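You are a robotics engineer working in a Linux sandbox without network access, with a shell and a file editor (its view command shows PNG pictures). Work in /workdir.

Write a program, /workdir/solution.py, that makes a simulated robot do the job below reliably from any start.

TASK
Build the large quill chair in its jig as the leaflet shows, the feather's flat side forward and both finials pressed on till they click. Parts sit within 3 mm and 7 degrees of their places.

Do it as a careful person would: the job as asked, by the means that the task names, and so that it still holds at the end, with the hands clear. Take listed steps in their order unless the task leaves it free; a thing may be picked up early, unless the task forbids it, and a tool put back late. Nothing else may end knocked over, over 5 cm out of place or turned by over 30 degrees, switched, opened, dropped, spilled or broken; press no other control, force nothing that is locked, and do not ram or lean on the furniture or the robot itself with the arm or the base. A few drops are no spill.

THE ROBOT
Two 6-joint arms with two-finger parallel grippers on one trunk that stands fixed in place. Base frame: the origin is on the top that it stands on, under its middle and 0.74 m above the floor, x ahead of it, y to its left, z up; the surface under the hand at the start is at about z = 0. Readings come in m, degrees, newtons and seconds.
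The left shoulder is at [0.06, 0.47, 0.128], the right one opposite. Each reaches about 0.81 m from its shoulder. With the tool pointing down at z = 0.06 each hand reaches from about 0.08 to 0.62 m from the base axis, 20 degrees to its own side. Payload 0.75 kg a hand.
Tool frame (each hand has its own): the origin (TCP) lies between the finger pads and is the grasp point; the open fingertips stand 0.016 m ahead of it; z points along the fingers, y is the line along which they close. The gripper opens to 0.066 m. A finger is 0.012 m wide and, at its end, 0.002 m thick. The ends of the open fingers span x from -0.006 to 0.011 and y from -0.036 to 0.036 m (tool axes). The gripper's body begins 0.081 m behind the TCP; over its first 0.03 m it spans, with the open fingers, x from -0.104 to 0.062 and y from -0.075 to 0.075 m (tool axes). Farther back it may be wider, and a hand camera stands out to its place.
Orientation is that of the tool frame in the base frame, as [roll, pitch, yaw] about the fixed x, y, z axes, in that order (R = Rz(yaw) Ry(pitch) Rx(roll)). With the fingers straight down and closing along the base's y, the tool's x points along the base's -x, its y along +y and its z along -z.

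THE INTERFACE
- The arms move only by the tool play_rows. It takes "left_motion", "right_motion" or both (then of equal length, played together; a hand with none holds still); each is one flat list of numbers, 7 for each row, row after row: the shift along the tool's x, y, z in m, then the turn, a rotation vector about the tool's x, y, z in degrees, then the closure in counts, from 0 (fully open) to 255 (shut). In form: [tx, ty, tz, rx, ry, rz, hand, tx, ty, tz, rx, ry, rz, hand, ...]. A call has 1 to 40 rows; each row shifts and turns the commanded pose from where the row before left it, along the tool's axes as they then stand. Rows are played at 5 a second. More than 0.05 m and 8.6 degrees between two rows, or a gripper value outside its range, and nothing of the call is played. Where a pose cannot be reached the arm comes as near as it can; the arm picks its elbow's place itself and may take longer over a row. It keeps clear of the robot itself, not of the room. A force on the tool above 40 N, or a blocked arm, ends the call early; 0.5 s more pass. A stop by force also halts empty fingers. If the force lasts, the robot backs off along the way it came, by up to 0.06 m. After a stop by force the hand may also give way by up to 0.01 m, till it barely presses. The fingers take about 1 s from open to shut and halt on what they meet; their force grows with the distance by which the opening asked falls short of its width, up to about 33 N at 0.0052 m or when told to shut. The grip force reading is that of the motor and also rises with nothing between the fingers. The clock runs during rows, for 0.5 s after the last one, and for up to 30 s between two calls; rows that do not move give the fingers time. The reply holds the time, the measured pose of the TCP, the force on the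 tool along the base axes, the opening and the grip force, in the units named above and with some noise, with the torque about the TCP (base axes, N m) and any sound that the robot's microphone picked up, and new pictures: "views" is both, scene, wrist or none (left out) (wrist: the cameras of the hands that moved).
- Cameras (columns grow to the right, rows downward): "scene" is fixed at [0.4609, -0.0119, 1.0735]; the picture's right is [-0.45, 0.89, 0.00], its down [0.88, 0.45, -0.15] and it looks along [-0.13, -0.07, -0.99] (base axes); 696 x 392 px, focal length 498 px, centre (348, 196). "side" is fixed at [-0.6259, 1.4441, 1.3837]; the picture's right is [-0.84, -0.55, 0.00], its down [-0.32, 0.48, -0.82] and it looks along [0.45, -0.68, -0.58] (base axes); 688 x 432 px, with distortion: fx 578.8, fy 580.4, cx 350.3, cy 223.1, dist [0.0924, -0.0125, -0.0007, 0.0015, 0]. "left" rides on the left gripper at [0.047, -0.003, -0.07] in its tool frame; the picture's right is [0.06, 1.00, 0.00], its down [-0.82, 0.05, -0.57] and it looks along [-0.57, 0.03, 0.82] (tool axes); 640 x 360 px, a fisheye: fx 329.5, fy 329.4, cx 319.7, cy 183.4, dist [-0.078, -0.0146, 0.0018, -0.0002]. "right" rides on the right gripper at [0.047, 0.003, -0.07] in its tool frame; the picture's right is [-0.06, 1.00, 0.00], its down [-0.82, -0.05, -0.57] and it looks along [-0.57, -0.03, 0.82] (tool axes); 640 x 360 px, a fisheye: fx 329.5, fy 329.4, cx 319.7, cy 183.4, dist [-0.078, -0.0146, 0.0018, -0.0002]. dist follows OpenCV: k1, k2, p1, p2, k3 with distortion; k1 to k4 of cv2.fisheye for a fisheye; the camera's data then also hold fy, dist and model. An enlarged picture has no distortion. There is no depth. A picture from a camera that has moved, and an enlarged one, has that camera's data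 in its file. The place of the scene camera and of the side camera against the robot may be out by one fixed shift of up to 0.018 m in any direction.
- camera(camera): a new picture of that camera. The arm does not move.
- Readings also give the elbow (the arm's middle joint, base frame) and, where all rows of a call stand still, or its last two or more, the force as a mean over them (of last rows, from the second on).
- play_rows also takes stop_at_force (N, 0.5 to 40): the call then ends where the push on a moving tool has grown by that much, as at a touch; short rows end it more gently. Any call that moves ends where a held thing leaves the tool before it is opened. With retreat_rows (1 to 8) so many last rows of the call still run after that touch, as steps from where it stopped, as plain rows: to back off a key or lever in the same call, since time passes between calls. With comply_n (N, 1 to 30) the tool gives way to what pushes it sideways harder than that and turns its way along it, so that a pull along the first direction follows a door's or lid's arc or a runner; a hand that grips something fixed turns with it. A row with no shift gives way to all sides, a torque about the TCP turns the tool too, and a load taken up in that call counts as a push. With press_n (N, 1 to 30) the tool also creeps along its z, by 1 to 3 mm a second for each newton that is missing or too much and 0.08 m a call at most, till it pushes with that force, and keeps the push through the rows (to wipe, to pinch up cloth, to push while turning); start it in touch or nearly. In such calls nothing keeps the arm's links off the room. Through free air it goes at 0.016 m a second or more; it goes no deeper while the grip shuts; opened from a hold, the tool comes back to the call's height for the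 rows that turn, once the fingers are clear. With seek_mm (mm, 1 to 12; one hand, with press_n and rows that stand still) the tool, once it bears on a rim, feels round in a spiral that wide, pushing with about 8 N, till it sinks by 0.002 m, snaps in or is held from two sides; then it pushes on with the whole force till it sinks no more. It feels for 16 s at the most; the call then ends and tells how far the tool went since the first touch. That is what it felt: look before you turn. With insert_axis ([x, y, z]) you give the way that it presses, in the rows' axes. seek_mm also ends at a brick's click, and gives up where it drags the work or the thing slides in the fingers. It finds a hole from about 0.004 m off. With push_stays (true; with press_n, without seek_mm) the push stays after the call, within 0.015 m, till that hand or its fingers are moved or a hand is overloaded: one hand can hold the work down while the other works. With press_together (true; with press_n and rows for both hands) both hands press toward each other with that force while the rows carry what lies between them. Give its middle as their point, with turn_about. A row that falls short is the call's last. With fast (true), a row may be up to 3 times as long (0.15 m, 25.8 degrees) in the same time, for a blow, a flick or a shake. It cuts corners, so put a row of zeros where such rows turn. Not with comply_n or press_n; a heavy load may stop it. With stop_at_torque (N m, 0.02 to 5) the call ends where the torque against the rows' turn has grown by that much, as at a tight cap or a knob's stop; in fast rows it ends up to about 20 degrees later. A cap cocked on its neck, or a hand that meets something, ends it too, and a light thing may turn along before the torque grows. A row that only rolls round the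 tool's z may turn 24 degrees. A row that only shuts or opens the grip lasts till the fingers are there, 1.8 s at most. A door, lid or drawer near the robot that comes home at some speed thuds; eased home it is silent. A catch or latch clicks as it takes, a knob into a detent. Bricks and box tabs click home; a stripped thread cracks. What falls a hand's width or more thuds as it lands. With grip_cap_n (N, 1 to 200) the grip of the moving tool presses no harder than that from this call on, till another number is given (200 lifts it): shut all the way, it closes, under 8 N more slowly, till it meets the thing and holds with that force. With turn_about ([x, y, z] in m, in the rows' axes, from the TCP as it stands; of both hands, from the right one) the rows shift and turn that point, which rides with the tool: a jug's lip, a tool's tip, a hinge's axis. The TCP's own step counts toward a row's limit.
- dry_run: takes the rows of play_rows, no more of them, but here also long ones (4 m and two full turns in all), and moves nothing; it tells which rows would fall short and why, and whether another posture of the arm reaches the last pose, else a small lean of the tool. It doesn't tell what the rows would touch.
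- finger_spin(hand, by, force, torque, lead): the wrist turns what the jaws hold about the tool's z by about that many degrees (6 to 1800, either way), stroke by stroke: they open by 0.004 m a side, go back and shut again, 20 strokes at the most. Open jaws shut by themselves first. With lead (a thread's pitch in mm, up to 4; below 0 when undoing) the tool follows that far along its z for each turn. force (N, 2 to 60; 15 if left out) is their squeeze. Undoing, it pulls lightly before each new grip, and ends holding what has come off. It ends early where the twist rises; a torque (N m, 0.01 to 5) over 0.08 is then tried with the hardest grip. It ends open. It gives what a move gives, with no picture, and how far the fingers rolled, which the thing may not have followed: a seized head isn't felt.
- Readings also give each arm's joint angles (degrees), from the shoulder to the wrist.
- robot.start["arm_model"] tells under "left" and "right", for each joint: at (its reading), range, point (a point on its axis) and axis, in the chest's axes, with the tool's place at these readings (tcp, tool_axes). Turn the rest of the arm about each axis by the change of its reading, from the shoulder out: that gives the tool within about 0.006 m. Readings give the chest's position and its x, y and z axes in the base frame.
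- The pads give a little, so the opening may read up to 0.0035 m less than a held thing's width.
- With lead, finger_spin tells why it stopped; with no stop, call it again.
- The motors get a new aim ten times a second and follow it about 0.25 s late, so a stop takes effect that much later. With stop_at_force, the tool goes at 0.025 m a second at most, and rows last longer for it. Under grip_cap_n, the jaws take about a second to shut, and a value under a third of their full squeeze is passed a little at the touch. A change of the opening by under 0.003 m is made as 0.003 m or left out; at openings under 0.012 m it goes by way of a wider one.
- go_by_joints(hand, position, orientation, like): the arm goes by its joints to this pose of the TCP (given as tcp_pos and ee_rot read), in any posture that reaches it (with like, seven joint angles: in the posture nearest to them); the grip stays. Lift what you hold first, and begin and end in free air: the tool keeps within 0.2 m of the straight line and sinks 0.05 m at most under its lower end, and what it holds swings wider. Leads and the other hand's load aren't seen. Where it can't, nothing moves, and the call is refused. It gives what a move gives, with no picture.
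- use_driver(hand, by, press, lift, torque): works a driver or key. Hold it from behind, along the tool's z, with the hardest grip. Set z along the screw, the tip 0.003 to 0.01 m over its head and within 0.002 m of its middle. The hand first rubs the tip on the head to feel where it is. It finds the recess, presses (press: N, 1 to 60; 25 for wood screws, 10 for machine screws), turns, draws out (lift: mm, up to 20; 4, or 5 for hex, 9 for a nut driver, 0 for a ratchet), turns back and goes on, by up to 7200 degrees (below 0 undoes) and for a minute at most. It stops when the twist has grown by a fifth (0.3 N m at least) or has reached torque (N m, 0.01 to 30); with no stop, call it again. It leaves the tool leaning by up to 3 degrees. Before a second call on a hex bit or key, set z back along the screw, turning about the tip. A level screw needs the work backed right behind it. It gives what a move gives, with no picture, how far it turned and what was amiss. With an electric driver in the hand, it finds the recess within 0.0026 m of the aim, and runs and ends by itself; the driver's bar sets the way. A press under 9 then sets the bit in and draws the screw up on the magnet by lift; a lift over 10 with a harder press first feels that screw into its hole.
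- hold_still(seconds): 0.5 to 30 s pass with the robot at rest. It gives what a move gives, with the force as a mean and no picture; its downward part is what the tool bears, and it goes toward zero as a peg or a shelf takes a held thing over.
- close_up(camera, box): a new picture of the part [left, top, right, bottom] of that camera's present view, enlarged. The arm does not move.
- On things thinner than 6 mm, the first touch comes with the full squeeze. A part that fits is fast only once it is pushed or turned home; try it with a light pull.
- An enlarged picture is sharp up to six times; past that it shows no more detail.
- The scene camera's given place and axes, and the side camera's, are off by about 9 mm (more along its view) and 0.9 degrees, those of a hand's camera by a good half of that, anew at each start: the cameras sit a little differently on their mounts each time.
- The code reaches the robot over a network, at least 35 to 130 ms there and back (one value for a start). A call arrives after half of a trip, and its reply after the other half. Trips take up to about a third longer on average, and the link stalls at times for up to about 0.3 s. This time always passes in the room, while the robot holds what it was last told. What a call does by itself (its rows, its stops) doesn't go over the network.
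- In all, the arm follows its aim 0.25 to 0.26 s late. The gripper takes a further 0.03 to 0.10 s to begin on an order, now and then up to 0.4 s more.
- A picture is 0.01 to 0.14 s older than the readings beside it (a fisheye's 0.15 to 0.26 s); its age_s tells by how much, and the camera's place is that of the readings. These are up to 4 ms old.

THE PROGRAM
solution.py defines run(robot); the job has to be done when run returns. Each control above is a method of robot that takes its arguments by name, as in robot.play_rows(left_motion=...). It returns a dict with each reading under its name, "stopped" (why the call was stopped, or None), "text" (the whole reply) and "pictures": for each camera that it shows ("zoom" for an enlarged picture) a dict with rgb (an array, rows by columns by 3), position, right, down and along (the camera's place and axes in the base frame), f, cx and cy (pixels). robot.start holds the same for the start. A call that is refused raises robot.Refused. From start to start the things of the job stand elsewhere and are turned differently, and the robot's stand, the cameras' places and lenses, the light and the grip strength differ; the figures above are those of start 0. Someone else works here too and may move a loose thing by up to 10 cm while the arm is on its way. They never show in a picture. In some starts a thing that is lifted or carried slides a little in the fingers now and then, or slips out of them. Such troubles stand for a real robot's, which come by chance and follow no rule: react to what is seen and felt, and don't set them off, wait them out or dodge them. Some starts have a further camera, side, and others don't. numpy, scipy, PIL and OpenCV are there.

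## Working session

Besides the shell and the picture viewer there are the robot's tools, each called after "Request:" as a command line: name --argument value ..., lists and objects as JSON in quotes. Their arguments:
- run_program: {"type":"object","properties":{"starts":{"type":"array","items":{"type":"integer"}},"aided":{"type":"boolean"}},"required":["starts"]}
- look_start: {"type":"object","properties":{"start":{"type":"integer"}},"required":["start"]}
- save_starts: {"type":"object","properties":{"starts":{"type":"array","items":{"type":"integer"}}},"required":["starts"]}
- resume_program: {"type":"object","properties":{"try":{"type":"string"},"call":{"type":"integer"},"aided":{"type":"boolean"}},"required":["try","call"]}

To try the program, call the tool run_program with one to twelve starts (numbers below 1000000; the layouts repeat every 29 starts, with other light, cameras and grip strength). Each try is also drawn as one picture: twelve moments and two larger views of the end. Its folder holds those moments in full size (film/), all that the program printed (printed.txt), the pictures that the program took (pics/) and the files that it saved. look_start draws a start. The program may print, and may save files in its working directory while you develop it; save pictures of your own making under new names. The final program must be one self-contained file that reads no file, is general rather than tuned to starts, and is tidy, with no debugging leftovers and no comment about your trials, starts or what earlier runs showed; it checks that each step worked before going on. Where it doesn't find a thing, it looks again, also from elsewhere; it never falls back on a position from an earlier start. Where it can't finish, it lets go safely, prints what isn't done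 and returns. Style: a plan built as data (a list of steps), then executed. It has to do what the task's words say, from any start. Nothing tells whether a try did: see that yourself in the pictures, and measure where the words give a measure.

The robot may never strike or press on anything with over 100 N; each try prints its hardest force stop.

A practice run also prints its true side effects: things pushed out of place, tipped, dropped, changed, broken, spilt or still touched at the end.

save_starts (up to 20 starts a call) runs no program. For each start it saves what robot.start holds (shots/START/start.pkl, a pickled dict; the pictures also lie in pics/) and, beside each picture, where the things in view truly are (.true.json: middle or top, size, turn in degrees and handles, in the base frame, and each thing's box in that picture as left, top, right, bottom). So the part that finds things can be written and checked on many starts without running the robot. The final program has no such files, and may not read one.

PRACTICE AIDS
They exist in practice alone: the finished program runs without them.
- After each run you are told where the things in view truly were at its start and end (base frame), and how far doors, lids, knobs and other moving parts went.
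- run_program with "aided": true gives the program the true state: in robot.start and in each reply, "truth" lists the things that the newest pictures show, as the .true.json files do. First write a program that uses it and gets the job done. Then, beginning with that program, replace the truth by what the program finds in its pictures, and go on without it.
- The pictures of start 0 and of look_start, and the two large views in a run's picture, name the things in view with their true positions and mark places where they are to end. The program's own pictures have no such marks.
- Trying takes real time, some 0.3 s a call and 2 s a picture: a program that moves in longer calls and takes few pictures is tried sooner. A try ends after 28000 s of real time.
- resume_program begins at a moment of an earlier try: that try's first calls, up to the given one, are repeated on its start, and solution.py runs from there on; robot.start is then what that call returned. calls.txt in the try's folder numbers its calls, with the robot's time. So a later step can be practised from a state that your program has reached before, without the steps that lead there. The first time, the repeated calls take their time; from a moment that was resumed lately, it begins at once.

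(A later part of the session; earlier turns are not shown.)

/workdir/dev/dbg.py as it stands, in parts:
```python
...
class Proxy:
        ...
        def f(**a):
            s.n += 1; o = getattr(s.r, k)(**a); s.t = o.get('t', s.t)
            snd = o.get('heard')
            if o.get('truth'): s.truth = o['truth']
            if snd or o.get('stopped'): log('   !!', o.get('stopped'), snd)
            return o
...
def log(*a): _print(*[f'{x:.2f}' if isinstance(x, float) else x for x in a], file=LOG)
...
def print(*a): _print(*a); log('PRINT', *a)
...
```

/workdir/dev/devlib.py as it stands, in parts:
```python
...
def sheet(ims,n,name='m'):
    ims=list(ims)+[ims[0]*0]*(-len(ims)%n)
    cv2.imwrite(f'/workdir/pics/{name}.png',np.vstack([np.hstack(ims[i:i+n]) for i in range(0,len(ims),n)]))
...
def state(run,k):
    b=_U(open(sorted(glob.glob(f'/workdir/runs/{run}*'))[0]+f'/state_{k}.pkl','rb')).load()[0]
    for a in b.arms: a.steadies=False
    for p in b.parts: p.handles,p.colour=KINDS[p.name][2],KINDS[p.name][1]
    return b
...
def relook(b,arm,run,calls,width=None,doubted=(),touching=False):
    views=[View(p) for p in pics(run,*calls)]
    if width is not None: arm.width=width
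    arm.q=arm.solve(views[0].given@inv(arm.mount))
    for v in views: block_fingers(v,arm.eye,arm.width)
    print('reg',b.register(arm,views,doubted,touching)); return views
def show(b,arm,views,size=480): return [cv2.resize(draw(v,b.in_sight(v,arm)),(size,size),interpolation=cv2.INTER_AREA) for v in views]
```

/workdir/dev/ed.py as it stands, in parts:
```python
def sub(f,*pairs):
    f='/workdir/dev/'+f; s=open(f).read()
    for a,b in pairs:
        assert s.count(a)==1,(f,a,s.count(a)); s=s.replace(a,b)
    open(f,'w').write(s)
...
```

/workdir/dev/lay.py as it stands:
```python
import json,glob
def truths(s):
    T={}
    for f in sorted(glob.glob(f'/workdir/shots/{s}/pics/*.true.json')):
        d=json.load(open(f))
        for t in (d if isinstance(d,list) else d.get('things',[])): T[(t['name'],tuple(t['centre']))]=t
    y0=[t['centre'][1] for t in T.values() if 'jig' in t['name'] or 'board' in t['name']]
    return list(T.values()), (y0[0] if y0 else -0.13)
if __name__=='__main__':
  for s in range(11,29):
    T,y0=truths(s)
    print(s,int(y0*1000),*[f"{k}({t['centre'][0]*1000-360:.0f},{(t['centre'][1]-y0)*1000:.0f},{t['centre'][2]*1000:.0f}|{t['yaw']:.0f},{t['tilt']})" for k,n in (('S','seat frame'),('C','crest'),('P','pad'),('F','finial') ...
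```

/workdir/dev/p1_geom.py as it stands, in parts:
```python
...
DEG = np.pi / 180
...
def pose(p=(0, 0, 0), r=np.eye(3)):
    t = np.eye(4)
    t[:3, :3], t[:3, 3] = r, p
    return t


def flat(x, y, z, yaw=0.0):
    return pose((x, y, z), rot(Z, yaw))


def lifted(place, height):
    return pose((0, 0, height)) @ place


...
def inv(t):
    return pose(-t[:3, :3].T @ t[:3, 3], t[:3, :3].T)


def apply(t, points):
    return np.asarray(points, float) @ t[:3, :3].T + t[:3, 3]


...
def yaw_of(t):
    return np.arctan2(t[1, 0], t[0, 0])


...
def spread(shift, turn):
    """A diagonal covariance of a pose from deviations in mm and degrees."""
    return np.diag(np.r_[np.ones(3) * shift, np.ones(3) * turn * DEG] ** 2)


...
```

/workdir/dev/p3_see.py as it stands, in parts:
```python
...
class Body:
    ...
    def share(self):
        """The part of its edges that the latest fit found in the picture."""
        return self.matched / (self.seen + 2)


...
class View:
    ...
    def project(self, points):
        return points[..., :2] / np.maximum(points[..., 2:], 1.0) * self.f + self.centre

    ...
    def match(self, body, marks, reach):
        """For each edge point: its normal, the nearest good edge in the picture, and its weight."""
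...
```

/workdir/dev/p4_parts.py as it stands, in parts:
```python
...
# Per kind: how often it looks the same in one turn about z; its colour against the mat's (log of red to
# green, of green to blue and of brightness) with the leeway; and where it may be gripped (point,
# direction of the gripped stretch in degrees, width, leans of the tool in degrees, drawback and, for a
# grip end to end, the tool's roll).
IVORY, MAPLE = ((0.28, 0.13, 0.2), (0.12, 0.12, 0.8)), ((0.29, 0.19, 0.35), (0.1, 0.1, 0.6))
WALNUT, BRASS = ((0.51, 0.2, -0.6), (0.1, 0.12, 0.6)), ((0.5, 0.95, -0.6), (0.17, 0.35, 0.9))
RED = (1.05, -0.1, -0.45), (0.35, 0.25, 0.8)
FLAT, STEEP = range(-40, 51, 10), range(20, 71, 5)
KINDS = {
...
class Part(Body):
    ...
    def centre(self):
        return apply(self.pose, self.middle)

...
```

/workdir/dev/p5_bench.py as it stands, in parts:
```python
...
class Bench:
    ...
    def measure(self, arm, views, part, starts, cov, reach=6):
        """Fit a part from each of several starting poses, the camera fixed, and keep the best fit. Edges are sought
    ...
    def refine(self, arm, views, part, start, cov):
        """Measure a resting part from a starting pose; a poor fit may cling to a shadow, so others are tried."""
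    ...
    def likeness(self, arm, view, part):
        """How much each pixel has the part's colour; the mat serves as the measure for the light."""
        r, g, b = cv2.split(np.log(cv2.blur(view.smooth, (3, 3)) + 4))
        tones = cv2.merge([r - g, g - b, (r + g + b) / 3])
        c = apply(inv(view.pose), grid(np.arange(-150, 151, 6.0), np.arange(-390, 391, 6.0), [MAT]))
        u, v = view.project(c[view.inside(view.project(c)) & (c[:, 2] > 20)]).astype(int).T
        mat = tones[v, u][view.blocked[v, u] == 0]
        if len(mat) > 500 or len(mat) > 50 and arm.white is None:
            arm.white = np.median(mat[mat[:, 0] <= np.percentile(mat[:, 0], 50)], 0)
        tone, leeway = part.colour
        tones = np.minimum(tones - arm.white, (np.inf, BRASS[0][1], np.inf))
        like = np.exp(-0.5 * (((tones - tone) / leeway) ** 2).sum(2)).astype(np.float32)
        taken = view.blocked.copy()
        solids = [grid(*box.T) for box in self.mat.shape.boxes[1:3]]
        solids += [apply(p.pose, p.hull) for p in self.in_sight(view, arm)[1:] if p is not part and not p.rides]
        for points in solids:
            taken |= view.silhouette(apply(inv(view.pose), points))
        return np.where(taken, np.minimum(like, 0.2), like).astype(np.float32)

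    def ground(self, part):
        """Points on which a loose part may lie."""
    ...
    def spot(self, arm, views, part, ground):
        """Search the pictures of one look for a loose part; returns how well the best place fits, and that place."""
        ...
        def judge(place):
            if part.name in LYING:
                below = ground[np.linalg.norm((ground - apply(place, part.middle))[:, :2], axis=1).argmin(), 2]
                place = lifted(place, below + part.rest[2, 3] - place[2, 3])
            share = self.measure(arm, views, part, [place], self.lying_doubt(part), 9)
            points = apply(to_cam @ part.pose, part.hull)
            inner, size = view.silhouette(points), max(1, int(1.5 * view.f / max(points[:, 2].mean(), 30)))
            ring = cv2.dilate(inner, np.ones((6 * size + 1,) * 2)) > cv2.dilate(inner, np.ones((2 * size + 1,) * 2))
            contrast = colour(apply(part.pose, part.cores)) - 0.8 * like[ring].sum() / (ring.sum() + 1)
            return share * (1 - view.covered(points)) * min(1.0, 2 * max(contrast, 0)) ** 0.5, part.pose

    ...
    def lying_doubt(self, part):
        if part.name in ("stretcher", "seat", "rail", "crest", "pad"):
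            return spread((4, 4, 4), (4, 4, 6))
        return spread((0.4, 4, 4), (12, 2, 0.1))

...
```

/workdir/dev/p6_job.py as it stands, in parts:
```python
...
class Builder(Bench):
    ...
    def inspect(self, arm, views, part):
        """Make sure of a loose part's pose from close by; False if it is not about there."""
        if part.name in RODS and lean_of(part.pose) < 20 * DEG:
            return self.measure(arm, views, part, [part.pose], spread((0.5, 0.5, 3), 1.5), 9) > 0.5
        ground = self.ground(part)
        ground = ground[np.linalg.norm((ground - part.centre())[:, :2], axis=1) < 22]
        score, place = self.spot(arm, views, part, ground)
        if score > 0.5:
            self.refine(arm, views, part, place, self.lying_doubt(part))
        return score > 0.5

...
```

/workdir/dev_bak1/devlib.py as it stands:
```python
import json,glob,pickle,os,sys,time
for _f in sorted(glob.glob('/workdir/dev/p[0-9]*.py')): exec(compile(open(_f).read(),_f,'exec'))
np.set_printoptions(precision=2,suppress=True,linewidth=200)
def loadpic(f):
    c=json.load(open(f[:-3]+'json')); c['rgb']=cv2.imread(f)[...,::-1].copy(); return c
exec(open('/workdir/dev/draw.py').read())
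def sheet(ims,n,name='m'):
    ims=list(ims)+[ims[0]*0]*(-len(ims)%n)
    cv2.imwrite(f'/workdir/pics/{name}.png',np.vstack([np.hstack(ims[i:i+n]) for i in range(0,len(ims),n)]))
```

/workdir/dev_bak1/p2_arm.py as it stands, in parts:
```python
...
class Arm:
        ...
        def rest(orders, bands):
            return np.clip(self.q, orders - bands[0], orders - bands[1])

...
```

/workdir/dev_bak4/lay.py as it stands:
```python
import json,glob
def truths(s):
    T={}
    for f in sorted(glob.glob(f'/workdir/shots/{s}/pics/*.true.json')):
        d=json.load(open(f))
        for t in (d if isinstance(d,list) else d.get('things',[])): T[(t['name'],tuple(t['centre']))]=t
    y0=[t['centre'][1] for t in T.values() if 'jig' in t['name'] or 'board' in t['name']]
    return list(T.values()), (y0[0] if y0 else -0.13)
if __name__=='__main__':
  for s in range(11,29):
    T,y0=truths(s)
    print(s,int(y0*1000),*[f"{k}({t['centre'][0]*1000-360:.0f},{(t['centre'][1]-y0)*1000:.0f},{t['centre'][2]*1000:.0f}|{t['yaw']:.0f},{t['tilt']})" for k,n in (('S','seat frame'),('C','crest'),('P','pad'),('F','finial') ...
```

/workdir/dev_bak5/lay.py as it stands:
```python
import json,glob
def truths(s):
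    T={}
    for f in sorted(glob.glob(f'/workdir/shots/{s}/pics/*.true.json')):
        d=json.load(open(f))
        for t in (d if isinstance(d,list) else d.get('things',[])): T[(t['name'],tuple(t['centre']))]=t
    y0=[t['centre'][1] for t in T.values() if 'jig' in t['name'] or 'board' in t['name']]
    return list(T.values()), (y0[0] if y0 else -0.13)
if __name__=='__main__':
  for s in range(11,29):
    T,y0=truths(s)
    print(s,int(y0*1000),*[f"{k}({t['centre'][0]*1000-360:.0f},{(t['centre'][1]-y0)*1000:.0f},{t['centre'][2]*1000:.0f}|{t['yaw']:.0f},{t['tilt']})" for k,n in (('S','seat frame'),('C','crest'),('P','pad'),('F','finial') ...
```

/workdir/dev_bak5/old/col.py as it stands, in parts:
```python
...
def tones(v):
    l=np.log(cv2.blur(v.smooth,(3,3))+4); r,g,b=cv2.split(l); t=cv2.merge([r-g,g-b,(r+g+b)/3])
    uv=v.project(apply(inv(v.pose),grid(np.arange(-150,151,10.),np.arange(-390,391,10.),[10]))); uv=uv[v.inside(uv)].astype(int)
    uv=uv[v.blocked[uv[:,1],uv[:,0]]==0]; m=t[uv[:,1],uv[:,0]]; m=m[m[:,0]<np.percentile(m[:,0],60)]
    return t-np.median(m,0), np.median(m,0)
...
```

```bash
cd /workdir/dev; cat > t14.py <<'E'
from devlib import *
run='049_start310514'
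b=state(run,11); R=b.arms[1]; part=[p for p in b.parts if p.name=='crest'][0]
print(part.pose[:3,3], yaw_of(part.pose)/DEG)
ims=[]
for arm,calls in ((R,(420,421)),(R,(577,578)),(R,(581,582))):
    part.pose=None
    views=relook(b,arm,run,calls,66 if calls[0]<580 else 26)
    like=b.likeness(arm,views[0],part)
    t=time.time(); s,pl=b.spot(arm,views,part,b.ground(part)); print(s,None if pl is None else (pl[:3,3],yaw_of(pl)/DEG),time.time()-t, arm.white)
    part.pose=pl
    ims+=show(b,arm,views[:1])+[cv2.resize(cv2.cvtColor((like*255).astype(np.uint8),cv2.COLOR_GRAY2BGR),(480,480))]
    v=views[0]; true=flat(81,46,10,21.6*DEG)
    r,g,bl=cv2.split(np.log(cv2.blur(v.smooth,(3,3))+4)); tones=cv2.merge([r-g,g-bl,(r+g+bl)/3])-arm.white
    u,w=v.project(apply(inv(v.pose)@true,part.cores)).astype(int).T; print(tones[w,u].T.round(2))
sheet(ims,2)
E
python t14.py; grep -n "crest" ../runs/049_start310514/log.txt | head -5
```

```text
[81.17 46.06 10.24] 21.484444680962902
reg True
0.35534794467498637 (array([73.99, 58.28,  3.81]), np.float64(25.396571607750985)) 0.6359131336212158 [-0.12  0.17  4.98]
[[ 0.41  0.42  0.41  0.41  0.39  0.26  0.36  0.36  0.3   0.35  0.28  0.29  0.33  0.39  0.27  0.34  0.35  0.28  0.44  0.36  0.49  0.4   0.23  0.25]
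 [ 0.05  0.06  0.06  0.06  0.03 -0.06  0.12  0.02  0.11  0.01 -0.04 -0.04  0.    0.03 -0.05  0.02  0.08 -0.05  0.1   0.09  0.16  0.05  0.06 -0.07]
 [-0.55 -0.27 -0.11 -0.1  -0.1   0.13 -0.79 -0.03 -0.95 -0.19  0.12  0.13  0.07 -0.17  0.12  0.03 -0.63  0.17 -0.31 -1.04 -0.56 -0.07 -3.31  0.1 ]]
reg True
0.4548396273536006 (array([75.38, 59.31,  9.3 ]), np.float64(21.627510315423688)) 0.6327786445617676 [-0.12  0.17  4.89]
[[ 0.41  0.42  0.42  0.42  0.39  0.26  0.37  0.37  0.3   0.38  0.28  0.28  0.33  0.37  0.26  0.34  0.36  0.28  0.46  0.36  0.5   0.41  0.28  0.25]
 [ 0.08  0.05  0.07  0.05  0.03 -0.07  0.11  0.02  0.11  0.05 -0.03 -0.03  0.    0.01 -0.06  0.02  0.09 -0.05  0.14  0.1   0.17  0.05  0.01 -0.07]
 [-0.66 -0.13 -0.12 -0.1  -0.14  0.13 -0.81 -0.06 -0.98 -0.37  0.09  0.13  0.05 -0.08  0.13  0.03 -0.78  0.18 -0.41 -1.   -0.6  -0.08 -3.1   0.11]]
reg True
0.3676545716674266 (array([87.47, 33.82,  8.97]), np.float64(19.416920053503695)) 0.5350875854492188 [-0.12  0.17  4.88]
[[ 0.39  0.43  0.4   0.4   0.37  0.28  0.53  0.37  0.35  0.42  0.43  0.31  0.32  0.38  0.37  0.34  0.33  0.31  0.38  0.42  0.36  0.4   0.37  0.35]
 [ 0.02  0.29  0.04  0.03  0.03 -0.06  0.21  0.02  0.01  0.02  0.19 -0.04 -0.02  0.04 -0.   -0.    0.01 -0.04  0.02  0.03 -0.02  0.02  0.1  -0.02]
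 [-0.45 -2.1  -0.09 -0.17  0.04  0.   -0.59  0.01  0.05 -0.29 -1.32 -0.02  0.08 -0.52 -0.23  0.05  0.07 -0.02  0.03 -0.35 -0.16 -0.16 -2.69 -0.27]]
331:== 11 crest call 418 t 875 cpu 145
365:PRINT crest: the crest is not to be found
385:== 11 crest call 506 t 1064 cpu 169
418:   meas inspect crest 0.52/267 d [ 0.1 -0.1  0.1 -0.2 -0.4  0.1] at [75.7 59.2  9.6] ax [-0.4 -0.2] yaw 21.7 v69 
419:   meas inspect crest 0.53/268 d [ 0.  -0.1  0.   0.  -0.1 -0. ] at [75.8 59.1  9.6] ax [-0.4 -0.2] yaw 21.7 v70 
```

View /workdir/pics/m.png

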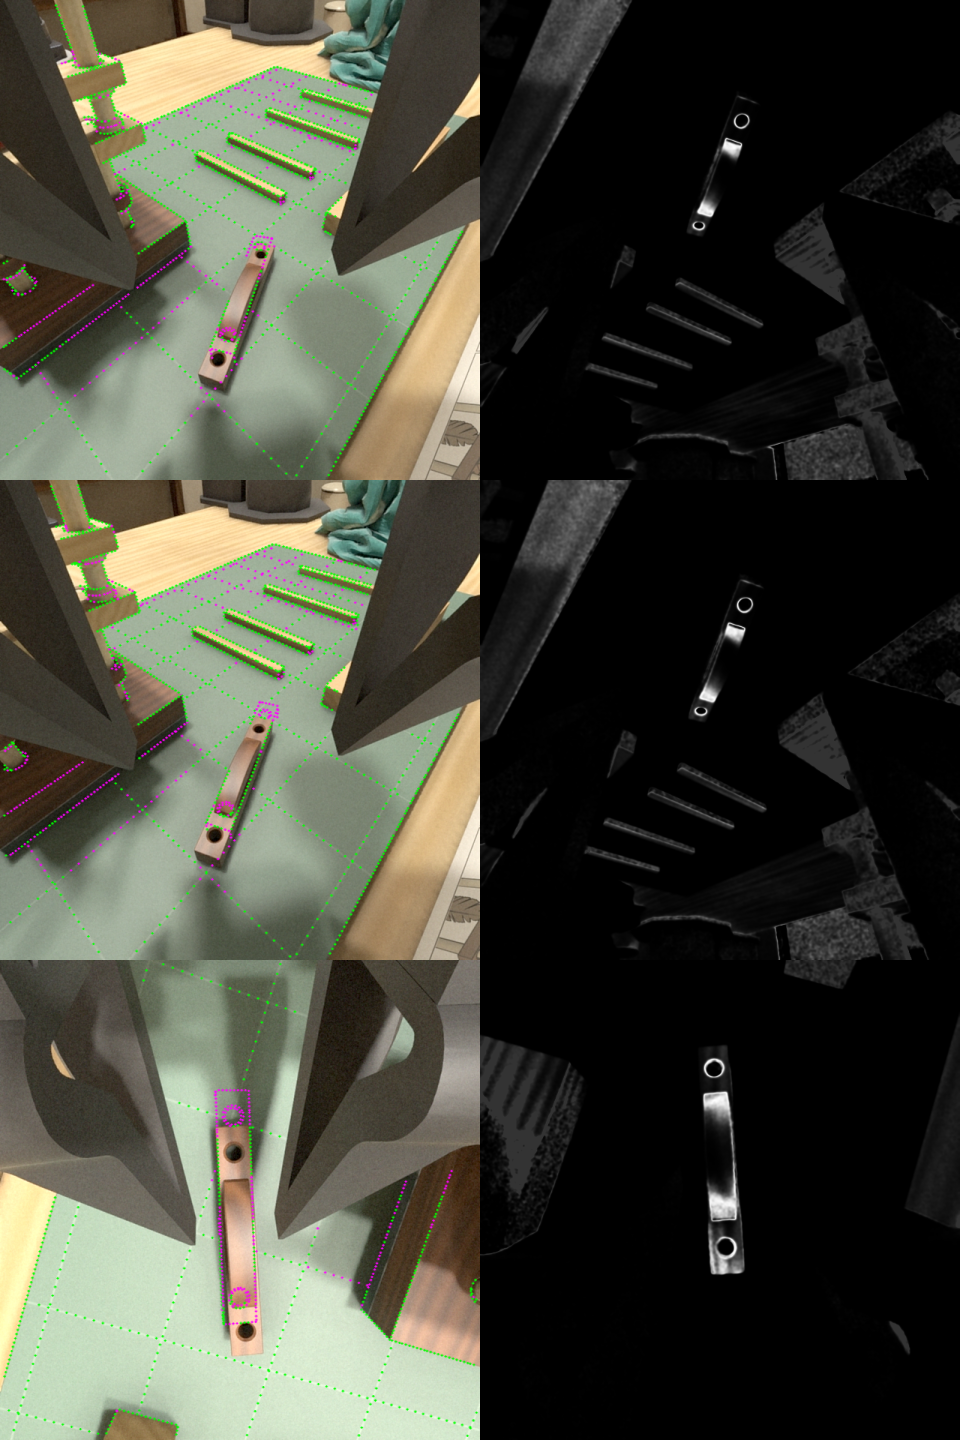

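```bash
cd /workdir/dev; cp -r /workdir/dev /workdir/dev_bak6; cat ed.py; cat t9.py; cat > e.py <<'E'
from ed import *
sub('p6_job.py', """        score, place = self.spot(arm, views, part, ground)
        if score > 0.5:
""", """        unmoved = self.measure(arm, views, part, [part.pose], self.lying_doubt(part), 9) - 0.2, part.pose
        score, place = max(self.spot(arm, views, part, ground), unmoved, key=lambda f: f[0])
        if score > 0.5:
""")
sub('p5_bench.py', """        tone, leeway = part.colour
""", """        *looks, leeway = part.colour
""")
sub('p5_bench.py', """        like = np.exp(-0.5 * (((tones - tone) / leeway) ** 2).sum(2)).astype(np.float32)
""", """        like = np.max([np.exp(-0.5 * (((tones - tone) / leeway) ** 2).sum(2)) for tone in looks], 0)
""")
sub('p4_parts.py', """WALNUT, BRASS = ((0.51, 0.2, -0.6), (0.1, 0.12, 0.6)), ((0.5, 0.95, -0.6), (0.17, 0.35, 0.9))
RED = (1.05, -0.1, -0.45), (0.35, 0.25, 0.8)
""", """BRASS, RED = ((0.5, 0.95, -0.6), (0.17, 0.35, 0.9)), ((1.05, -0.1, -0.45), (0.35, 0.25, 0.8))
WALNUT = (0.51, 0.2, -0.6), (0.36, 0.0, -0.1), (0.1, 0.12, 0.6)
""")
sub('p4_parts.py', """# green, of green to blue and of brightness) with the leeway; and where it may be gripped (point,
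# direction of the gripped stretch in degrees, width, leans of the tool in degrees, drawback and, for a
# grip end to end, the tool's roll).""", """# green, of green to blue and of brightness; for glossy wood also under glare) with the leeway; and where
# it may be gripped (point, direction of the gripped stretch in degrees, width, leans of the tool in
# degrees, drawback and, for a grip end to end, the tool's roll).""")
E
python e.py; python t14.py | grep -v "^ *\[\[\? *-\?[0-9]\.[0-9]* .*\]$" | head -20
```

```text
def sub(f,*pairs):
    f='/workdir/dev/'+f; s=open(f).read()
    for a,b in pairs:
        assert s.count(a)==1,(f,a,s.count(a)); s=s.replace(a,b)
    open(f,'w').write(s)
def between(f,a,b,new):
    f='/workdir/dev/'+f; s=open(f).read(); assert s.count(a)==1,(a,s.count(a)); i=s.index(a); j=s.index(b,i) if b else len(s)
    open(f,'w').write(s[:i]+new+s[j:])
exec(open('devlib.py').read())
from lay import truths
import re
def album(run):
    b=state(run,0); d=glob.glob(f'/workdir/runs/{run}')[0]; n0=int(re.search(r'== 0 .* call (\d+)',open(d+'/log.txt').read())[1])
    C=[int(l.split()[0]) for l in open(d+'/calls.txt') if 'close_up' in l and int(l.split()[0])<=n0][4:]
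    for p in b.parts[7:]: p.pose=None
    b.album=[]
    for p in pics(run,*C):
        v=View(p); qs=[(min(np.abs(a.solve(v.given@inv(a.mount))-s[0]).max() for s in a.sights),i) for i,a in enumerate(b.arms)]
        e,i=min(qs); arm=b.arms[i]
        if e<1e-3:
            q=arm.solve(v.given@inv(arm.mount)); s=min(arm.sights,key=lambda s:np.abs(s[0]-q).max()); b.album.append((arm,p,s[1]))
    return b
if __name__=='__main__':
  for run in sys.argv[1:]:
    b=album(run); s=int(run.split('start')[1]); T,y0=truths(s%29); out=[]
    for a in b.arms: a.white=None
    for part in b.parts[7:]:
        sc=[]; o=b.spot
        def sp(*a): r=o(*a); sc.append(r[0]); return r
        b.spot=sp; f=b.leaf_through(part,b.album); del b.spot
        if not f: out.append(f'{part.name} NONE {max(sc):.2f}'); continue
        part.pose,part.cov=f[0],b.lying_doubt(part)
        e=min([norm((np.array(t['centre'])*1000-(360,y0*1000,0)-part.centre())[:2]) for t in T if {'rail':'back rail','seat':'seat frame'}.get(part.name,part.name) in t['name']]+[999])
        out.append(f'{part.name} {max(sc):.2f} e{e:.0f}'+(f' {part.centre().round()}' if e>12 else ''))
    print(run,len(b.album),*out,sep=' | ',flush=True)
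[81.17 46.06 10.24] 21.484444680962902
reg True
0.35534794467498637 (array([73.99, 58.28,  3.81]), np.float64(25.396571607750985)) 0.6840260028839111 [-0.12  0.17  4.98]
reg True
0.4548396273536006 (array([75.38, 59.31,  9.3 ]), np.float64(21.627510315423688)) 0.6710340976715088 [-0.12  0.17  4.89]
reg True
0.3676545716674266 (array([87.47, 33.82,  8.97]), np.float64(19.416920053503695)) 0.563058614730835 [-0.12  0.17  4.88]Traceback (most recent call last):
  File "/workdir/dev/e.py", line 2, in <module>
    sub('p6_job.py', """        score, place = self.spot(arm, views, part, ground)
    ~~~^^^^^^^^^^^^^^^^^^^^^^^^^^^^^^^^^^^^^^^^^^^^^^^^^^^^^^^^^^^^^^^^^^^^^^^^^^^
            if score > 0.5:
            ^^^^^^^^^^^^^^^
    ...<2 lines>...
            if score > 0.5:
            ^^^^^^^^^^^^^^^
    """)
    ^^^^
  File "/workdir/dev/ed.py", line 3, in sub
    for a,b in pairs:
        ^^^
ValueError: too many values to unpack (expected 2)
```

```bash
cd /workdir/dev; sed -i '1a _s = sub\ndef sub(f, a, b): _s(f, (a, b))' e.py; python e.py; python t14.py | grep -v "^ *\[\[\? *-\?[0-9]\.[0-9]* .*\]$" | head -20; ls ../runs | grep -E "^04[0-9]"
```

```text
[81.17 46.06 10.24] 21.484444680962902
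reg True
0.7898761166172413 (array([85.68, 44.32, 15.85]), np.float64(22.932624118285222)) 0.8565478324890137 [-0.12  0.17  4.98]
reg True
0.7824535531439403 (array([85.67, 44.32, 15.72]), np.float64(22.936388353762727)) 0.8309860229492188 [-0.12  0.17  4.89]
reg True
0.9448268816991217 (array([80.23, 45.74,  9.82]), np.float64(21.597136220765577)) 0.5857925415039062 [-0.12  0.17  4.88]
041_start1022
041_start20031
041_start499997
041_start500013
042_start1022
043_start1022
044_start116026
044_start29009
044_start58013
044_start87015
045_start116026
046_start116026
047_start118953
047_start150865
047_start182797
047_start214728
048_start150865
049_start246650
049_start278580
049_start310514
049_start342446
```

```bash
cd /workdir/dev; cat > t14.py <<'E'
from devlib import *
run='049_start310514'
b=state(run,11); R=b.arms[1]; part=[p for p in b.parts if p.name=='crest'][0]
P0=part.pose
ims=[]
for arm,calls in ((R,(420,421)),(R,(577,578))):
    part.pose=None
    views=relook(b,arm,run,calls,66 if calls[0]<580 else 26)
    m=b.measure
    def mm(arm,views,part,starts,*a):
        r=m(arm,views,part,starts,*a); print('   ',starts[0][:3,3],round(yaw_of(starts[0])/DEG),'->',part.pose[:3,3],round(yaw_of(part.pose)/DEG),round(r,2),part.seen); return r
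    b.measure=mm
    t=time.time(); s,pl=b.spot(arm,views,part,b.ground(part)); print(s,None if pl is None else (pl[:3,3],yaw_of(pl)/DEG),time.time()-t, arm.white)
    part.pose=pl
    ims+=show(b,arm,views[1:],600)
    part.pose=P0; print(b.inspect(arm,views,part),part.pose[:3,3],part.share())
    ims+=show(b,arm,views[1:],600)
    del b.measure
sheet(ims,2)
E
python t14.py
```

```text
reg True
    [81. 46. 10.] 25 -> [85.04 44.65 14.88] 23 0.79 400
    [90. 25. 10.] 31 -> [90.59 24.85 10.46] 30 0.24 501
    [81. 37. 10.] 31 -> [80.22 37.92 10.07] 32 0.24 386
    [85.04 44.65 14.88] 23 -> [85.54 44.4  15.59] 23 0.79 399
    [85.54 44.4  15.59] 23 -> [85.68 44.32 15.85] 23 0.79 400
0.7898761166172413 (array([85.68, 44.32, 15.85]), np.float64(22.932624118285222)) 0.8499534130096436 [-0.12  0.17  4.98]
    [81.17 46.06 10.24] 21 -> [80.46 46.81  8.59] 21 0.93 286
    [81. 46. 10.] 25 -> [85.04 44.65 14.88] 23 0.79 400
    [81. 37. 10.] 31 -> [80.22 37.92 10.07] 32 0.24 386
    [72. 43. 10.] 6 -> [73.06 44.1   9.87] 8 0.22 394
    [85.04 44.65 14.88] 23 -> [85.54 44.4  15.59] 23 0.79 399
    [85.54 44.4  15.59] 23 -> [85.68 44.32 15.85] 23 0.79 400
    [85.68 44.32 15.85] 23 -> [85.7  44.3  15.91] 23 0.79 400
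True [85.7  44.3  15.91] 0.7884301704707425
reg True
    [81. 46. 10.] 25 -> [85.15 44.55 14.97] 23 0.78 400
    [81. 37. 10.] 31 -> [80.96 37.75 10.64] 31 0.25 430
    [72. 43. 10.] 6 -> [73.03 44.06 10.07] 8 0.21 395
    [85.15 44.55 14.97] 23 -> [85.62 44.34 15.66] 23 0.78 398
    [85.62 44.34 15.66] 23 -> [85.67 44.32 15.72] 23 0.78 398
0.7824535531439403 (array([85.67, 44.32, 15.72]), np.float64(22.936388353762727)) 0.8297381401062012 [-0.12  0.17  4.89]
    [81.17 46.06 10.24] 21 -> [80.48 46.82  8.73] 21 0.93 289
    [81. 46. 10.] 25 -> [85.15 44.55 14.97] 23 0.78 400
    [81. 37. 10.] 31 -> [80.96 37.75 10.64] 31 0.25 430
    [72. 43. 10.] 6 -> [73.03 44.06 10.07] 8 0.21 395
    [85.15 44.55 14.97] 23 -> [85.62 44.34 15.66] 23 0.78 398
    [85.62 44.34 15.66] 23 -> [85.67 44.32 15.72] 23 0.78 398
    [85.67 44.32 15.72] 23 -> [85.67 44.32 15.72] 23 0.78 398
True [85.67 44.32 15.72] 0.7824407047889658
```

View /workdir/pics/m.png

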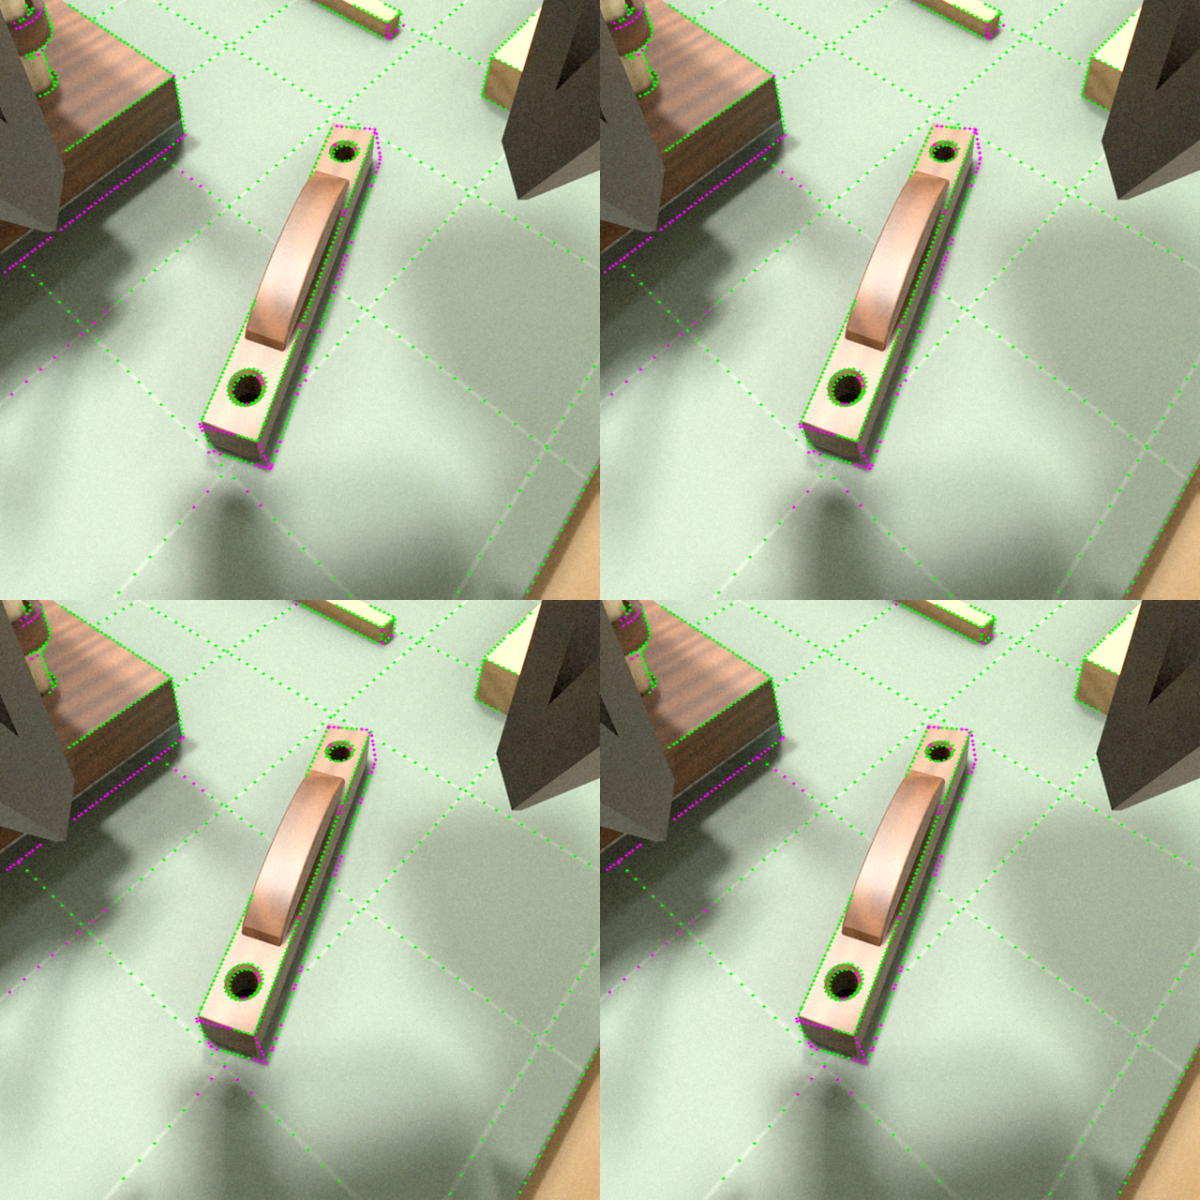

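```bash
cd /workdir/dev; cat > t15.py <<'E'
import glob,re,numpy as np
rows=[]
for f in sorted(glob.glob('../runs/0[34]*/log.txt')):
    L=open(f).read().split('\n')
    for i,l in enumerate(L):
        m=re.match(r'\s+meas inspect (stretcher|seat|rail|crest|pad) ([\d.]+)/(\d+) .* at \[(.*?)\] ax \[(.*?)\]',l)
        if m and 'meas inspect' not in L[i+1]:
            at=np.array(m[4].split(),float); ax=np.array(m[5].split(),float)
            g=[re.search(r'([\d.]+)/\d+ .* at \[(.*?)\] ax \[(.*?)\]',x) for x in L[i+1:i+16] if 'meas grab' in x]
            rows.append((f.split('/')[2],m[1],float(m[2]),at,ax,[(x[1],np.array(x[2].split(),float)[2]) for x in g]))
print(len(rows))
for r in rows:
    dz=min(abs(r[3][2]-h) for h in (0,10.1,18))
    if dz>1.0 or np.abs(r[4]).max()>2 or r[2]<0.7: print(*r)
E
python t15.py | cut -c1-200
```

```text
135
036_start4 seat 0.77 [-96.9 334.1  15.1] [-4.9  0.3] []
037_start0 seat 0.76 [-25.5 346.1  16.5] [-0.2  7.1] []
037_start1 seat 0.88 [-84.6 339.6  15.3] [-6.7  2.1] []
037_start18 seat 0.84 [164.3 339.8   9. ] [8.9 0.1] []
037_start4 seat 0.77 [-97.  334.2  15.1] [-5.   0.3] []
037_start7 seat 0.84 [-93.4 331.9  14.9] [-6.2  1.7] []
038_start30 seat 0.87 [-84.4 339.5  15. ] [-6.9  2.5] [('0.94', np.float64(15.1)), ('0.77', np.float64(15.2))]
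038_start30 pad 0.78 [ -47.7 -306.9   11.3] [ 0.8 -3.4] [('0.75', np.float64(11.2)), ('0.76', np.float64(11.3))]
038_start30 rail 0.58 [  20.7 -164.4   16.8] [-1.   0.9] [('0.59', np.float64(17.3)), ('0.49', np.float64(18.0))]
038_start37 seat 0.76 [ -6.  267.3  17.5] [-0.1  8.6] [('0.93', np.float64(17.4)), ('0.93', np.float64(17.4))]
038_start37 pad 0.87 [   6.8 -301.    10.2] [ 2.1 -0.9] [('0.96', np.float64(10.0)), ('0.88', np.float64(10.3))]
038_start53 seat 0.85 [-88.6 320.8  15.3] [-4.1 -4.7] [('0.83', np.float64(15.6)), ('0.83', np.float64(15.8))]
038_start53 pad 0.74 [  84.9 -389.5    8.6] [-0.  -0.5] [('0.91', np.float64(9.5)), ('0.81', np.float64(10.0))]
038_start61 pad 0.84 [ -83.1 -295.7   10. ] [ 1.  -2.7] [('0.79', np.float64(9.7)), ('0.71', np.float64(9.9))]
041_start1022 seat 0.89 [-93.5 331.8  15. ] [-6.1  1.5] [('0.94', np.float64(15.3)), ('0.92', np.float64(15.4))]
041_start1022 pad 0.91 [  92.8 -342.2   10.4] [2.2 0.5] [('0.94', np.float64(9.4)), ('0.99', np.float64(9.7))]
041_start20031 seat 0.84 [-45.9 345.9  16.4] [-0.2  7.1] [('0.95', np.float64(16.6)), ('0.94', np.float64(16.8))]
041_start20031 pad 0.91 [ 103.5 -357.7   10.8] [ 2.7 -1.1] [('0.80', np.float64(9.9)), ('0.73', np.float64(10.1))]
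041_start499997 seat 0.79 [ -6.  267.2  17.4] [-0.2  8.7] [('0.91', np.float64(17.4)), ('0.93', np.float64(17.4))]
041_start499997 pad 0.79 [   6.7 -301.1   10.7] [-2.3 -0.1] [('0.76', np.float64(10.2)), ('0.64', np.float64(10.5))]
041_start500013 seat 0.85 [-88.6 320.8  15.4] [-4.1 -4.7] [('0.94', np.float64(15.8)), ('0.84', np.float64(15.8))]
041_start500013 pad 0.74 [  85.4 -389.4    7.8] [-1.  -0.9] [('0.81', np.float64(8.8)), ('0.77', np.float64(9.7))]
044_start116026 pad 0.91 [-126.2 -228.3   10.5] [-2.4 -0. ] [('0.91', np.float64(10.3)), ('0.86', np.float64(10.4))]
044_start116026 crest 0.82 [-104.4  -91.6   11.4] [0.3 6.3] [('0.91', np.float64(9.7)), ('0.91', np.float64(10.1))]
044_start29009 seat 0.79 [-52.4 338.8  15.1] [-6.8  3. ] [('0.07', np.float64(15.3))]
044_start29009 seat 0.77 [-81.6 331.9  15.1] [-6.8  3.2] [('0.81', np.float64(15.1)), ('0.91', np.float64(15.2))]
044_start29009 pad 0.8 [  75.7 -328.5   10.7] [-2.6  1.2] [('0.80', np.float64(9.8)), ('0.97', np.float64(10.4))]
044_start29009 crest 0.93 [-102.5 -180.4    8.9] [ 0.1 -0.8] [('0.88', np.float64(10.0)), ('0.87', np.float64(10.3))]
044_start58013 seat 0.77 [  6.8 348.8  16.1] [-0.2  7.9] [('0.93', np.float64(16.2)), ('0.91', np.float64(16.2))]
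044_start87015 seat 0.88 [-90.8 334.8  15.1] [-6.8  0.9] [('0.93', np.float64(15.1)), ('0.84', np.float64(15.1))]
047_start118953 seat 0.85 [-88.6 320.8  15.4] [-4.1 -4.8] [('0.91', np.float64(15.7)), ('0.92', np.float64(15.8))]
047_start118953 pad 0.88 [  84.3 -389.6    9.4] [-0.  -2.9] [('0.98', np.float64(9.7)), ('0.90', np.float64(10.3))]
047_start150865 seat 0.84 [-93.5 331.9  15.1] [-6.1  1.5] [('0.91', np.float64(15.3)), ('0.92', np.float64(15.5))]
047_start182797 pad 0.75 [ 133.  -366.    10.1] [-3.1  0.1] [('0.95', np.float64(10.1)), ('0.97', np.float64(10.4))]
047_start214728 seat 0.85 [-83.3 275.1  15.4] [-6.4  2.1] [('0.94', np.float64(15.7)), ('0.92', np.float64(15.7))]
047_start214728 pad 0.79 [ 109.2 -356.    10.1] [-3.7 -0.9] [('0.90', np.float64(10.0)), ('0.65', np.float64(10.3))]
049_start246650 seat 0.81 [-66.6 311.9  17.6] [-6.7  0.5] [('0.90', np.float64(17.8)), ('0.75', np.float64(17.9))]
049_start278580 pad 0.83 [ -43.3 -298.    10.4] [ 1.3 -2.7] [('0.98', np.float64(10.1)), ('0.95', np.float64(10.3))]
049_start310514 seat 0.79 [-70.6 314.5  16.3] [-6.  1.] [('0.91', np.float64(16.6)), ('0.85', np.float64(16.8))]
049_start310514 crest 0.53 [75.8 59.1  9.6] [-0.4 -0.2] [('0.55', np.float64(9.3)), ('0.55', np.float64(9.2)), ('0.40', np.float64(9.1))]
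```

```bash
cd /workdir/dev; python - <<'E'
from ed import *
sub('p6_job.py', ("self.lying_doubt(part), 9) - 0.2, part.pose", "self.lying_doubt(part), 9) ** 2, part.pose"))
E
cat > t14.py <<'E'
from devlib import *
run='049_start310514'
b=state(run,11); R=b.arms[1]; part=[p for p in b.parts if p.name=='crest'][0]
P0=part.pose
for start in (P0, flat(85,52,10,.3)):
    part.pose=None
    views=relook(b,R,run,(420,421),66)
    part.pose=start; print(b.inspect(R,views,part),part.pose[:3,3],part.pose[:2,2]/DEG,part.share(),np.sqrt(np.diag(part.cov)))
    views=relook(b,R,run,(581,582),26,[part])
    print(b.refine(R, views, part, part.pose, part.cov + spread((0.5, 0.5, 0.1), 1)),part.pose[:3,3],part.pose[:2,2]/DEG)
E
python t14.py; sed -n '/^def fit/,/^def /p' p3_see.py
```

```text
reg True
True [80.24 46.99  8.2 ] [ 0.06 -1.11] 0.9256820581838636 [0.46 0.57 0.96 0.01 0.03 0.  ]
reg True
0.9469185586987969 [81.25 46.16  9.69] [-1.21 -0.99]
reg True
True [85.71 44.28 15.95] [-12.13  -1.57] 0.7857913105212448 [0.23 0.35 0.51 0.01 0.01 0.  ]
reg True
0.7303676407315615 [83.4  46.28 13.93] [-11.74  -1.02]
def fit(views, bodies, used, free, reaches=(9, 6, 4, 2)):
    """Move the views' common camera and the free bodies, within their beliefs, till the used
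    bodies' edges lie on those in the pictures."""
    items = [views[0]] + list(free)
    priors = [(item.pose.copy(), np.linalg.inv(item.cov)) for item in items]
    n = 6 * len(items)
    for reach in reaches:
        pairs = []
        for view in views if reach < 9 else views[:1]:
            view.pose = views[0].pose
            for body in used:
                marks = view.edges(body, bodies)
                if len(marks[0]):
                    pairs.append((view, body, marks[0], *view.match(body, marks, int(reach * view.zoom))))
        for _ in range(4):
            h, g = np.zeros((n, n)), np.zeros(n)
            for k, (item, (start, info)) in enumerate(zip(items, priors)):
                span = slice(6 * k, 6 * k + 6)
                h[span, span] = info
                g[span] = -info @ to_twist(inv(start) @ item.pose)
            for body in used:
                body.seen = body.matched = 0
            for view, body, p, normal, found, strength in pairs:
                view.pose = views[0].pose
                miss, by_camera, by_body = view.slopes(body, p, normal, found)
                j = np.zeros((len(p), n))
                j[:, :6] = by_camera
                if body in free:
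                    k = items.index(body)
                    j[:, 6 * k:6 * k + 6] = by_body
                off = miss / view.zoom
                w = strength / (1 + (off / (0.45 * reach)) ** 2) ** 2 / ((1.2 + 0.1 * reach) * view.zoom) ** 2
                h += j.T @ (j * w[:, None])
                g += j.T @ (w * miss)
                body.seen += len(p)
                body.matched += float(np.sum(np.minimum(2 * strength, 1) / (1 + (off / 1.3) ** 4)))
            step = np.linalg.solve(h, g)
            for k, item in enumerate(items):
                item.pose = item.pose @ from_twist(step[6 * k:6 * k + 6])
    cov = np.linalg.inv(h)
    for k, item in enumerate(items):
        item.cov = cov[6 * k:6 * k + 6, 6 * k:6 * k + 6]
    for view in views:
        view.pose = views[0].pose


def edge_maps(view, blur):
```

```bash
cd /workdir/dev; python - <<'E'
from ed import *
sub('p5_bench.py', ("""                place = lifted(place, below + part.rest[2, 3] - place[2, 3])
""", """                place = lifted(place, below + part.rest[2, 3] - place[2, 3])
            else:
                self.measure(arm, views, part, [place], spread((4, 4, 0.3), (0.3, 0.3, 6)), 9)
                place = part.pose
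"""))
E
python t14.py; (timeout 560 python t9.py 049_start246650 049_start278580 049_start310514 049_start342446 047_start118953 047_start150865 > o1.txt 2>&1 &) ; timeout 560 python t9.py 047_start182797 047_start214728 044_start116026 044_start29009 044_start58013 044_start87015 > o2.txt 2>&1; sleep 5; cat o1.txt o2.txt
```

```text
reg True
True [80.14 46.98  8.15] [ 0.41 -0.99] 0.9328363229902781 [0.42 0.54 0.92 0.01 0.02 0.  ]
reg True
0.9462926172759446 [81.24 46.15  9.68] [-1.15 -0.97]
reg True
True [80.15 46.97  8.16] [ 0.42 -0.99] 0.9328537762391981 [0.42 0.54 0.92 0.01 0.02 0.  ]
reg True
0.946701255621791 [81.24 46.16  9.69] [-1.18 -0.97]
049_start246650 | 14 | stretcher 0.86 e0 | seat 0.78 e1 | pad 0.94 e1 | rail 0.81 e0 | crest 0.82 e0 | finial 0.63 e2 | finial 0.71 e2
049_start278580 | 14 | stretcher 0.83 e0 | seat 0.82 e0 | pad 0.97 e0 | rail 0.75 e0 | crest 0.92 e0 | finial 0.77 e1 | finial 0.74 e2
049_start310514 | 14 | stretcher 0.83 e0 | seat 0.75 e0 | pad 0.83 e1 | rail 0.82 e316 [182. 101.   2.] | crest 0.82 e0 | finial 0.79 e0 | finial 0.65 e2
049_start342446 | 14 | stretcher 0.83 e0 | seat 0.84 e0 | pad 0.97 e1 | rail 0.81 e0 | crest 0.89 e1 | finial 0.78 e0 | finial 0.76 e0
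047_start118953 | 14 | stretcher 0.82 e0 | seat 0.81 e0 | pad 0.85 e4 | rail 0.87 e1 | crest 0.88 e0 | finial 0.71 e0 | finial 0.71 e5
047_start150865 | 14 | stretcher 0.84 e0 | seat 0.78 e0 | pad 0.96 e1 | rail 0.86 e0 | crest 0.88 e0 | finial 0.80 e0 | finial 0.74 e4
047_start182797 | 14 | stretcher 0.85 e0 | seat 0.81 e0 | pad 0.94 e2 | rail 0.83 e0 | crest 0.84 e0 | finial 0.71 e3 | finial 0.69 e1
047_start214728 | 14 | stretcher 0.82 e0 | seat 0.73 e0 | pad 0.96 e2 | rail 0.84 e0 | crest 0.88 e3 | finial 0.86 e0 | finial 0.76 e0
044_start116026 | 14 | stretcher 0.82 e0 | seat 0.80 e0 | pad 0.91 e2 | rail 0.81 e0 | crest 0.72 e1 | finial 0.71 e0 | finial 0.62 e4
044_start29009 | 14 | stretcher 0.83 e1 | seat 0.79 e0 | pad 0.87 e1 | rail 0.84 e0 | crest 0.82 e0 | finial 0.85 e1 | finial 0.75 e0
044_start58013 | 14 | stretcher 0.82 e0 | seat 0.78 e0 | pad 0.84 e2 | rail 0.86 e0 | crest 0.81 e1 | finial 0.78 e12 | finial 0.76 e0
044_start87015 | 14 | stretcher 0.82 e0 | seat 0.78 e1 | pad 0.89 e1 | rail 0.81 e0 | crest 0.82 e0 | finial 0.73 e1 | finial 0.58 e0
```

```bash
cd /workdir/dev; sed -n '/^== 9 /,/meas grab rail/p' ../runs/049_start310514/log.txt | cut -c1-170; python - <<'E'
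exec(open('devlib.py').read())
b=state('049_start310514',0)
for p in b.parts[7:]: print(p.name,p.centre())
from lay import truths
T,y0=truths(11)
for t in T: print(t['name'],np.array(t['centre'])*1000-(360,y0*1000,0),t.get('yaw'))
E
```

```text
== 9 back rail call 324 t 673 cpu 113
    grip 66 width 65.80
  look#329 l ok  453/493 d [ 0.1 -0.6 -0.2] 
  look#331 l ok  1247/1504 d [ 0.3 -0.7  0.1] 
  look#333 l ok  1069/1200 d [ 0.3 -0.6  0. ] 
  look#335 l ok  651/710 d [-0.  -0.5 -0.3] 
  look#337 l ok  619/678 d [ 0.3 -0.5 -1.1] 
  look#339 l ok  933/1139 d [ 0.2 -0.5  0.2] 
  look#341 l ok  1132/1456 d [ 0.2 -1.4  0.4] 
  look#343 l ok  765/910 d [-0.  -0.2  0.1] 
    grip 66 width 65.50
  look#347 r ok  873/1028 d [-0.2 -0.2  0.1] 
  look#349 r ok  710/754 d [-0.3  0.2  0.4] 
  look#351 r ok  415/439 d [0.2 0.1 0.8] 
  look#353 r ok  442/501 d [-0.2 -0.2  0.3] 
  look#355 r ok  899/1150 d [-0.2 -0.2 -0.3] 
  look#357 r ok  1053/1367 d [-0.2 -0.3 -0. ] 
  look#359 r ok  652/779 d [0.1 0.5 0.2] jig:0.3 
  look#362 r ok  1121/1216 d [-0.1  0.  -0.1] 
   meas inspect rail 0.84/549 d [-0. -0. -0. -0.  0. -0.] at [  20.1 -170.1   18. ] ax [-0.7 -0.1] yaw -0.0 v57 
 choose right [0. 0. 5.] head 90 lean 20 q [ 22.  13. 115.  26.  47. -87.] -> head 89 lean 20 q [ 44.  18.  85.  16.  64. -53.] short 30.00 cost 4.30 opening 29 3s
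    grip 29 width 29.70
  look#366 r ok  1134/1423 d [-0.1 -0.6 -0.1] 
   meas grab rail 0.93/555 d [-0.1  0.3 -0.1  0.   0.3  0. ] at [  20.  -169.8   18. ] ax [-0.4 -0.1] yaw 0.0 v58 
stretcher [ -9.91 164.97  22.64]
seat [-69.38 310.09  22.22]
pad [  75.84 -375.16   17.53]
rail [181.13 101.91   2.82]
crest [81.04 45.66 19.95]
finial [ -30.39 -429.08    7.36]
finial [ -32.54 -341.28   17.44]
swan quill leg [ 95. 300.  54.] -90.0
swan quill leg [ 95. 252.  54.] -90.0
swan quill leg [ 95. 204.  54.] -90.0
swan quill leg [ 95. 156.  54.] -90.0
quill stretcher frame [-10. 165.  23.] -90.0
maple seat frame [-69. 310.  22.] -160.0
long quill post [ 105. -156.   80.] -90.0
long quill post [ 105. -268.   80.] -90.0
maple back rail [  20. -170.   23.] -90.0
feather splat [ 105. -209.   55.] -90.0
arched crest rail [81. 46. 20.] 112.0
drop-in seat pad [  75. -375.   19.] -112.0
brass finial [ -33. -339.   17.] 112.0
brass finial [ -30. -429.    7.] -136.0
teal t-shirt [-56. 525.  34.] None
weighted chair jig [-35.   0.  23.] -90.0
```

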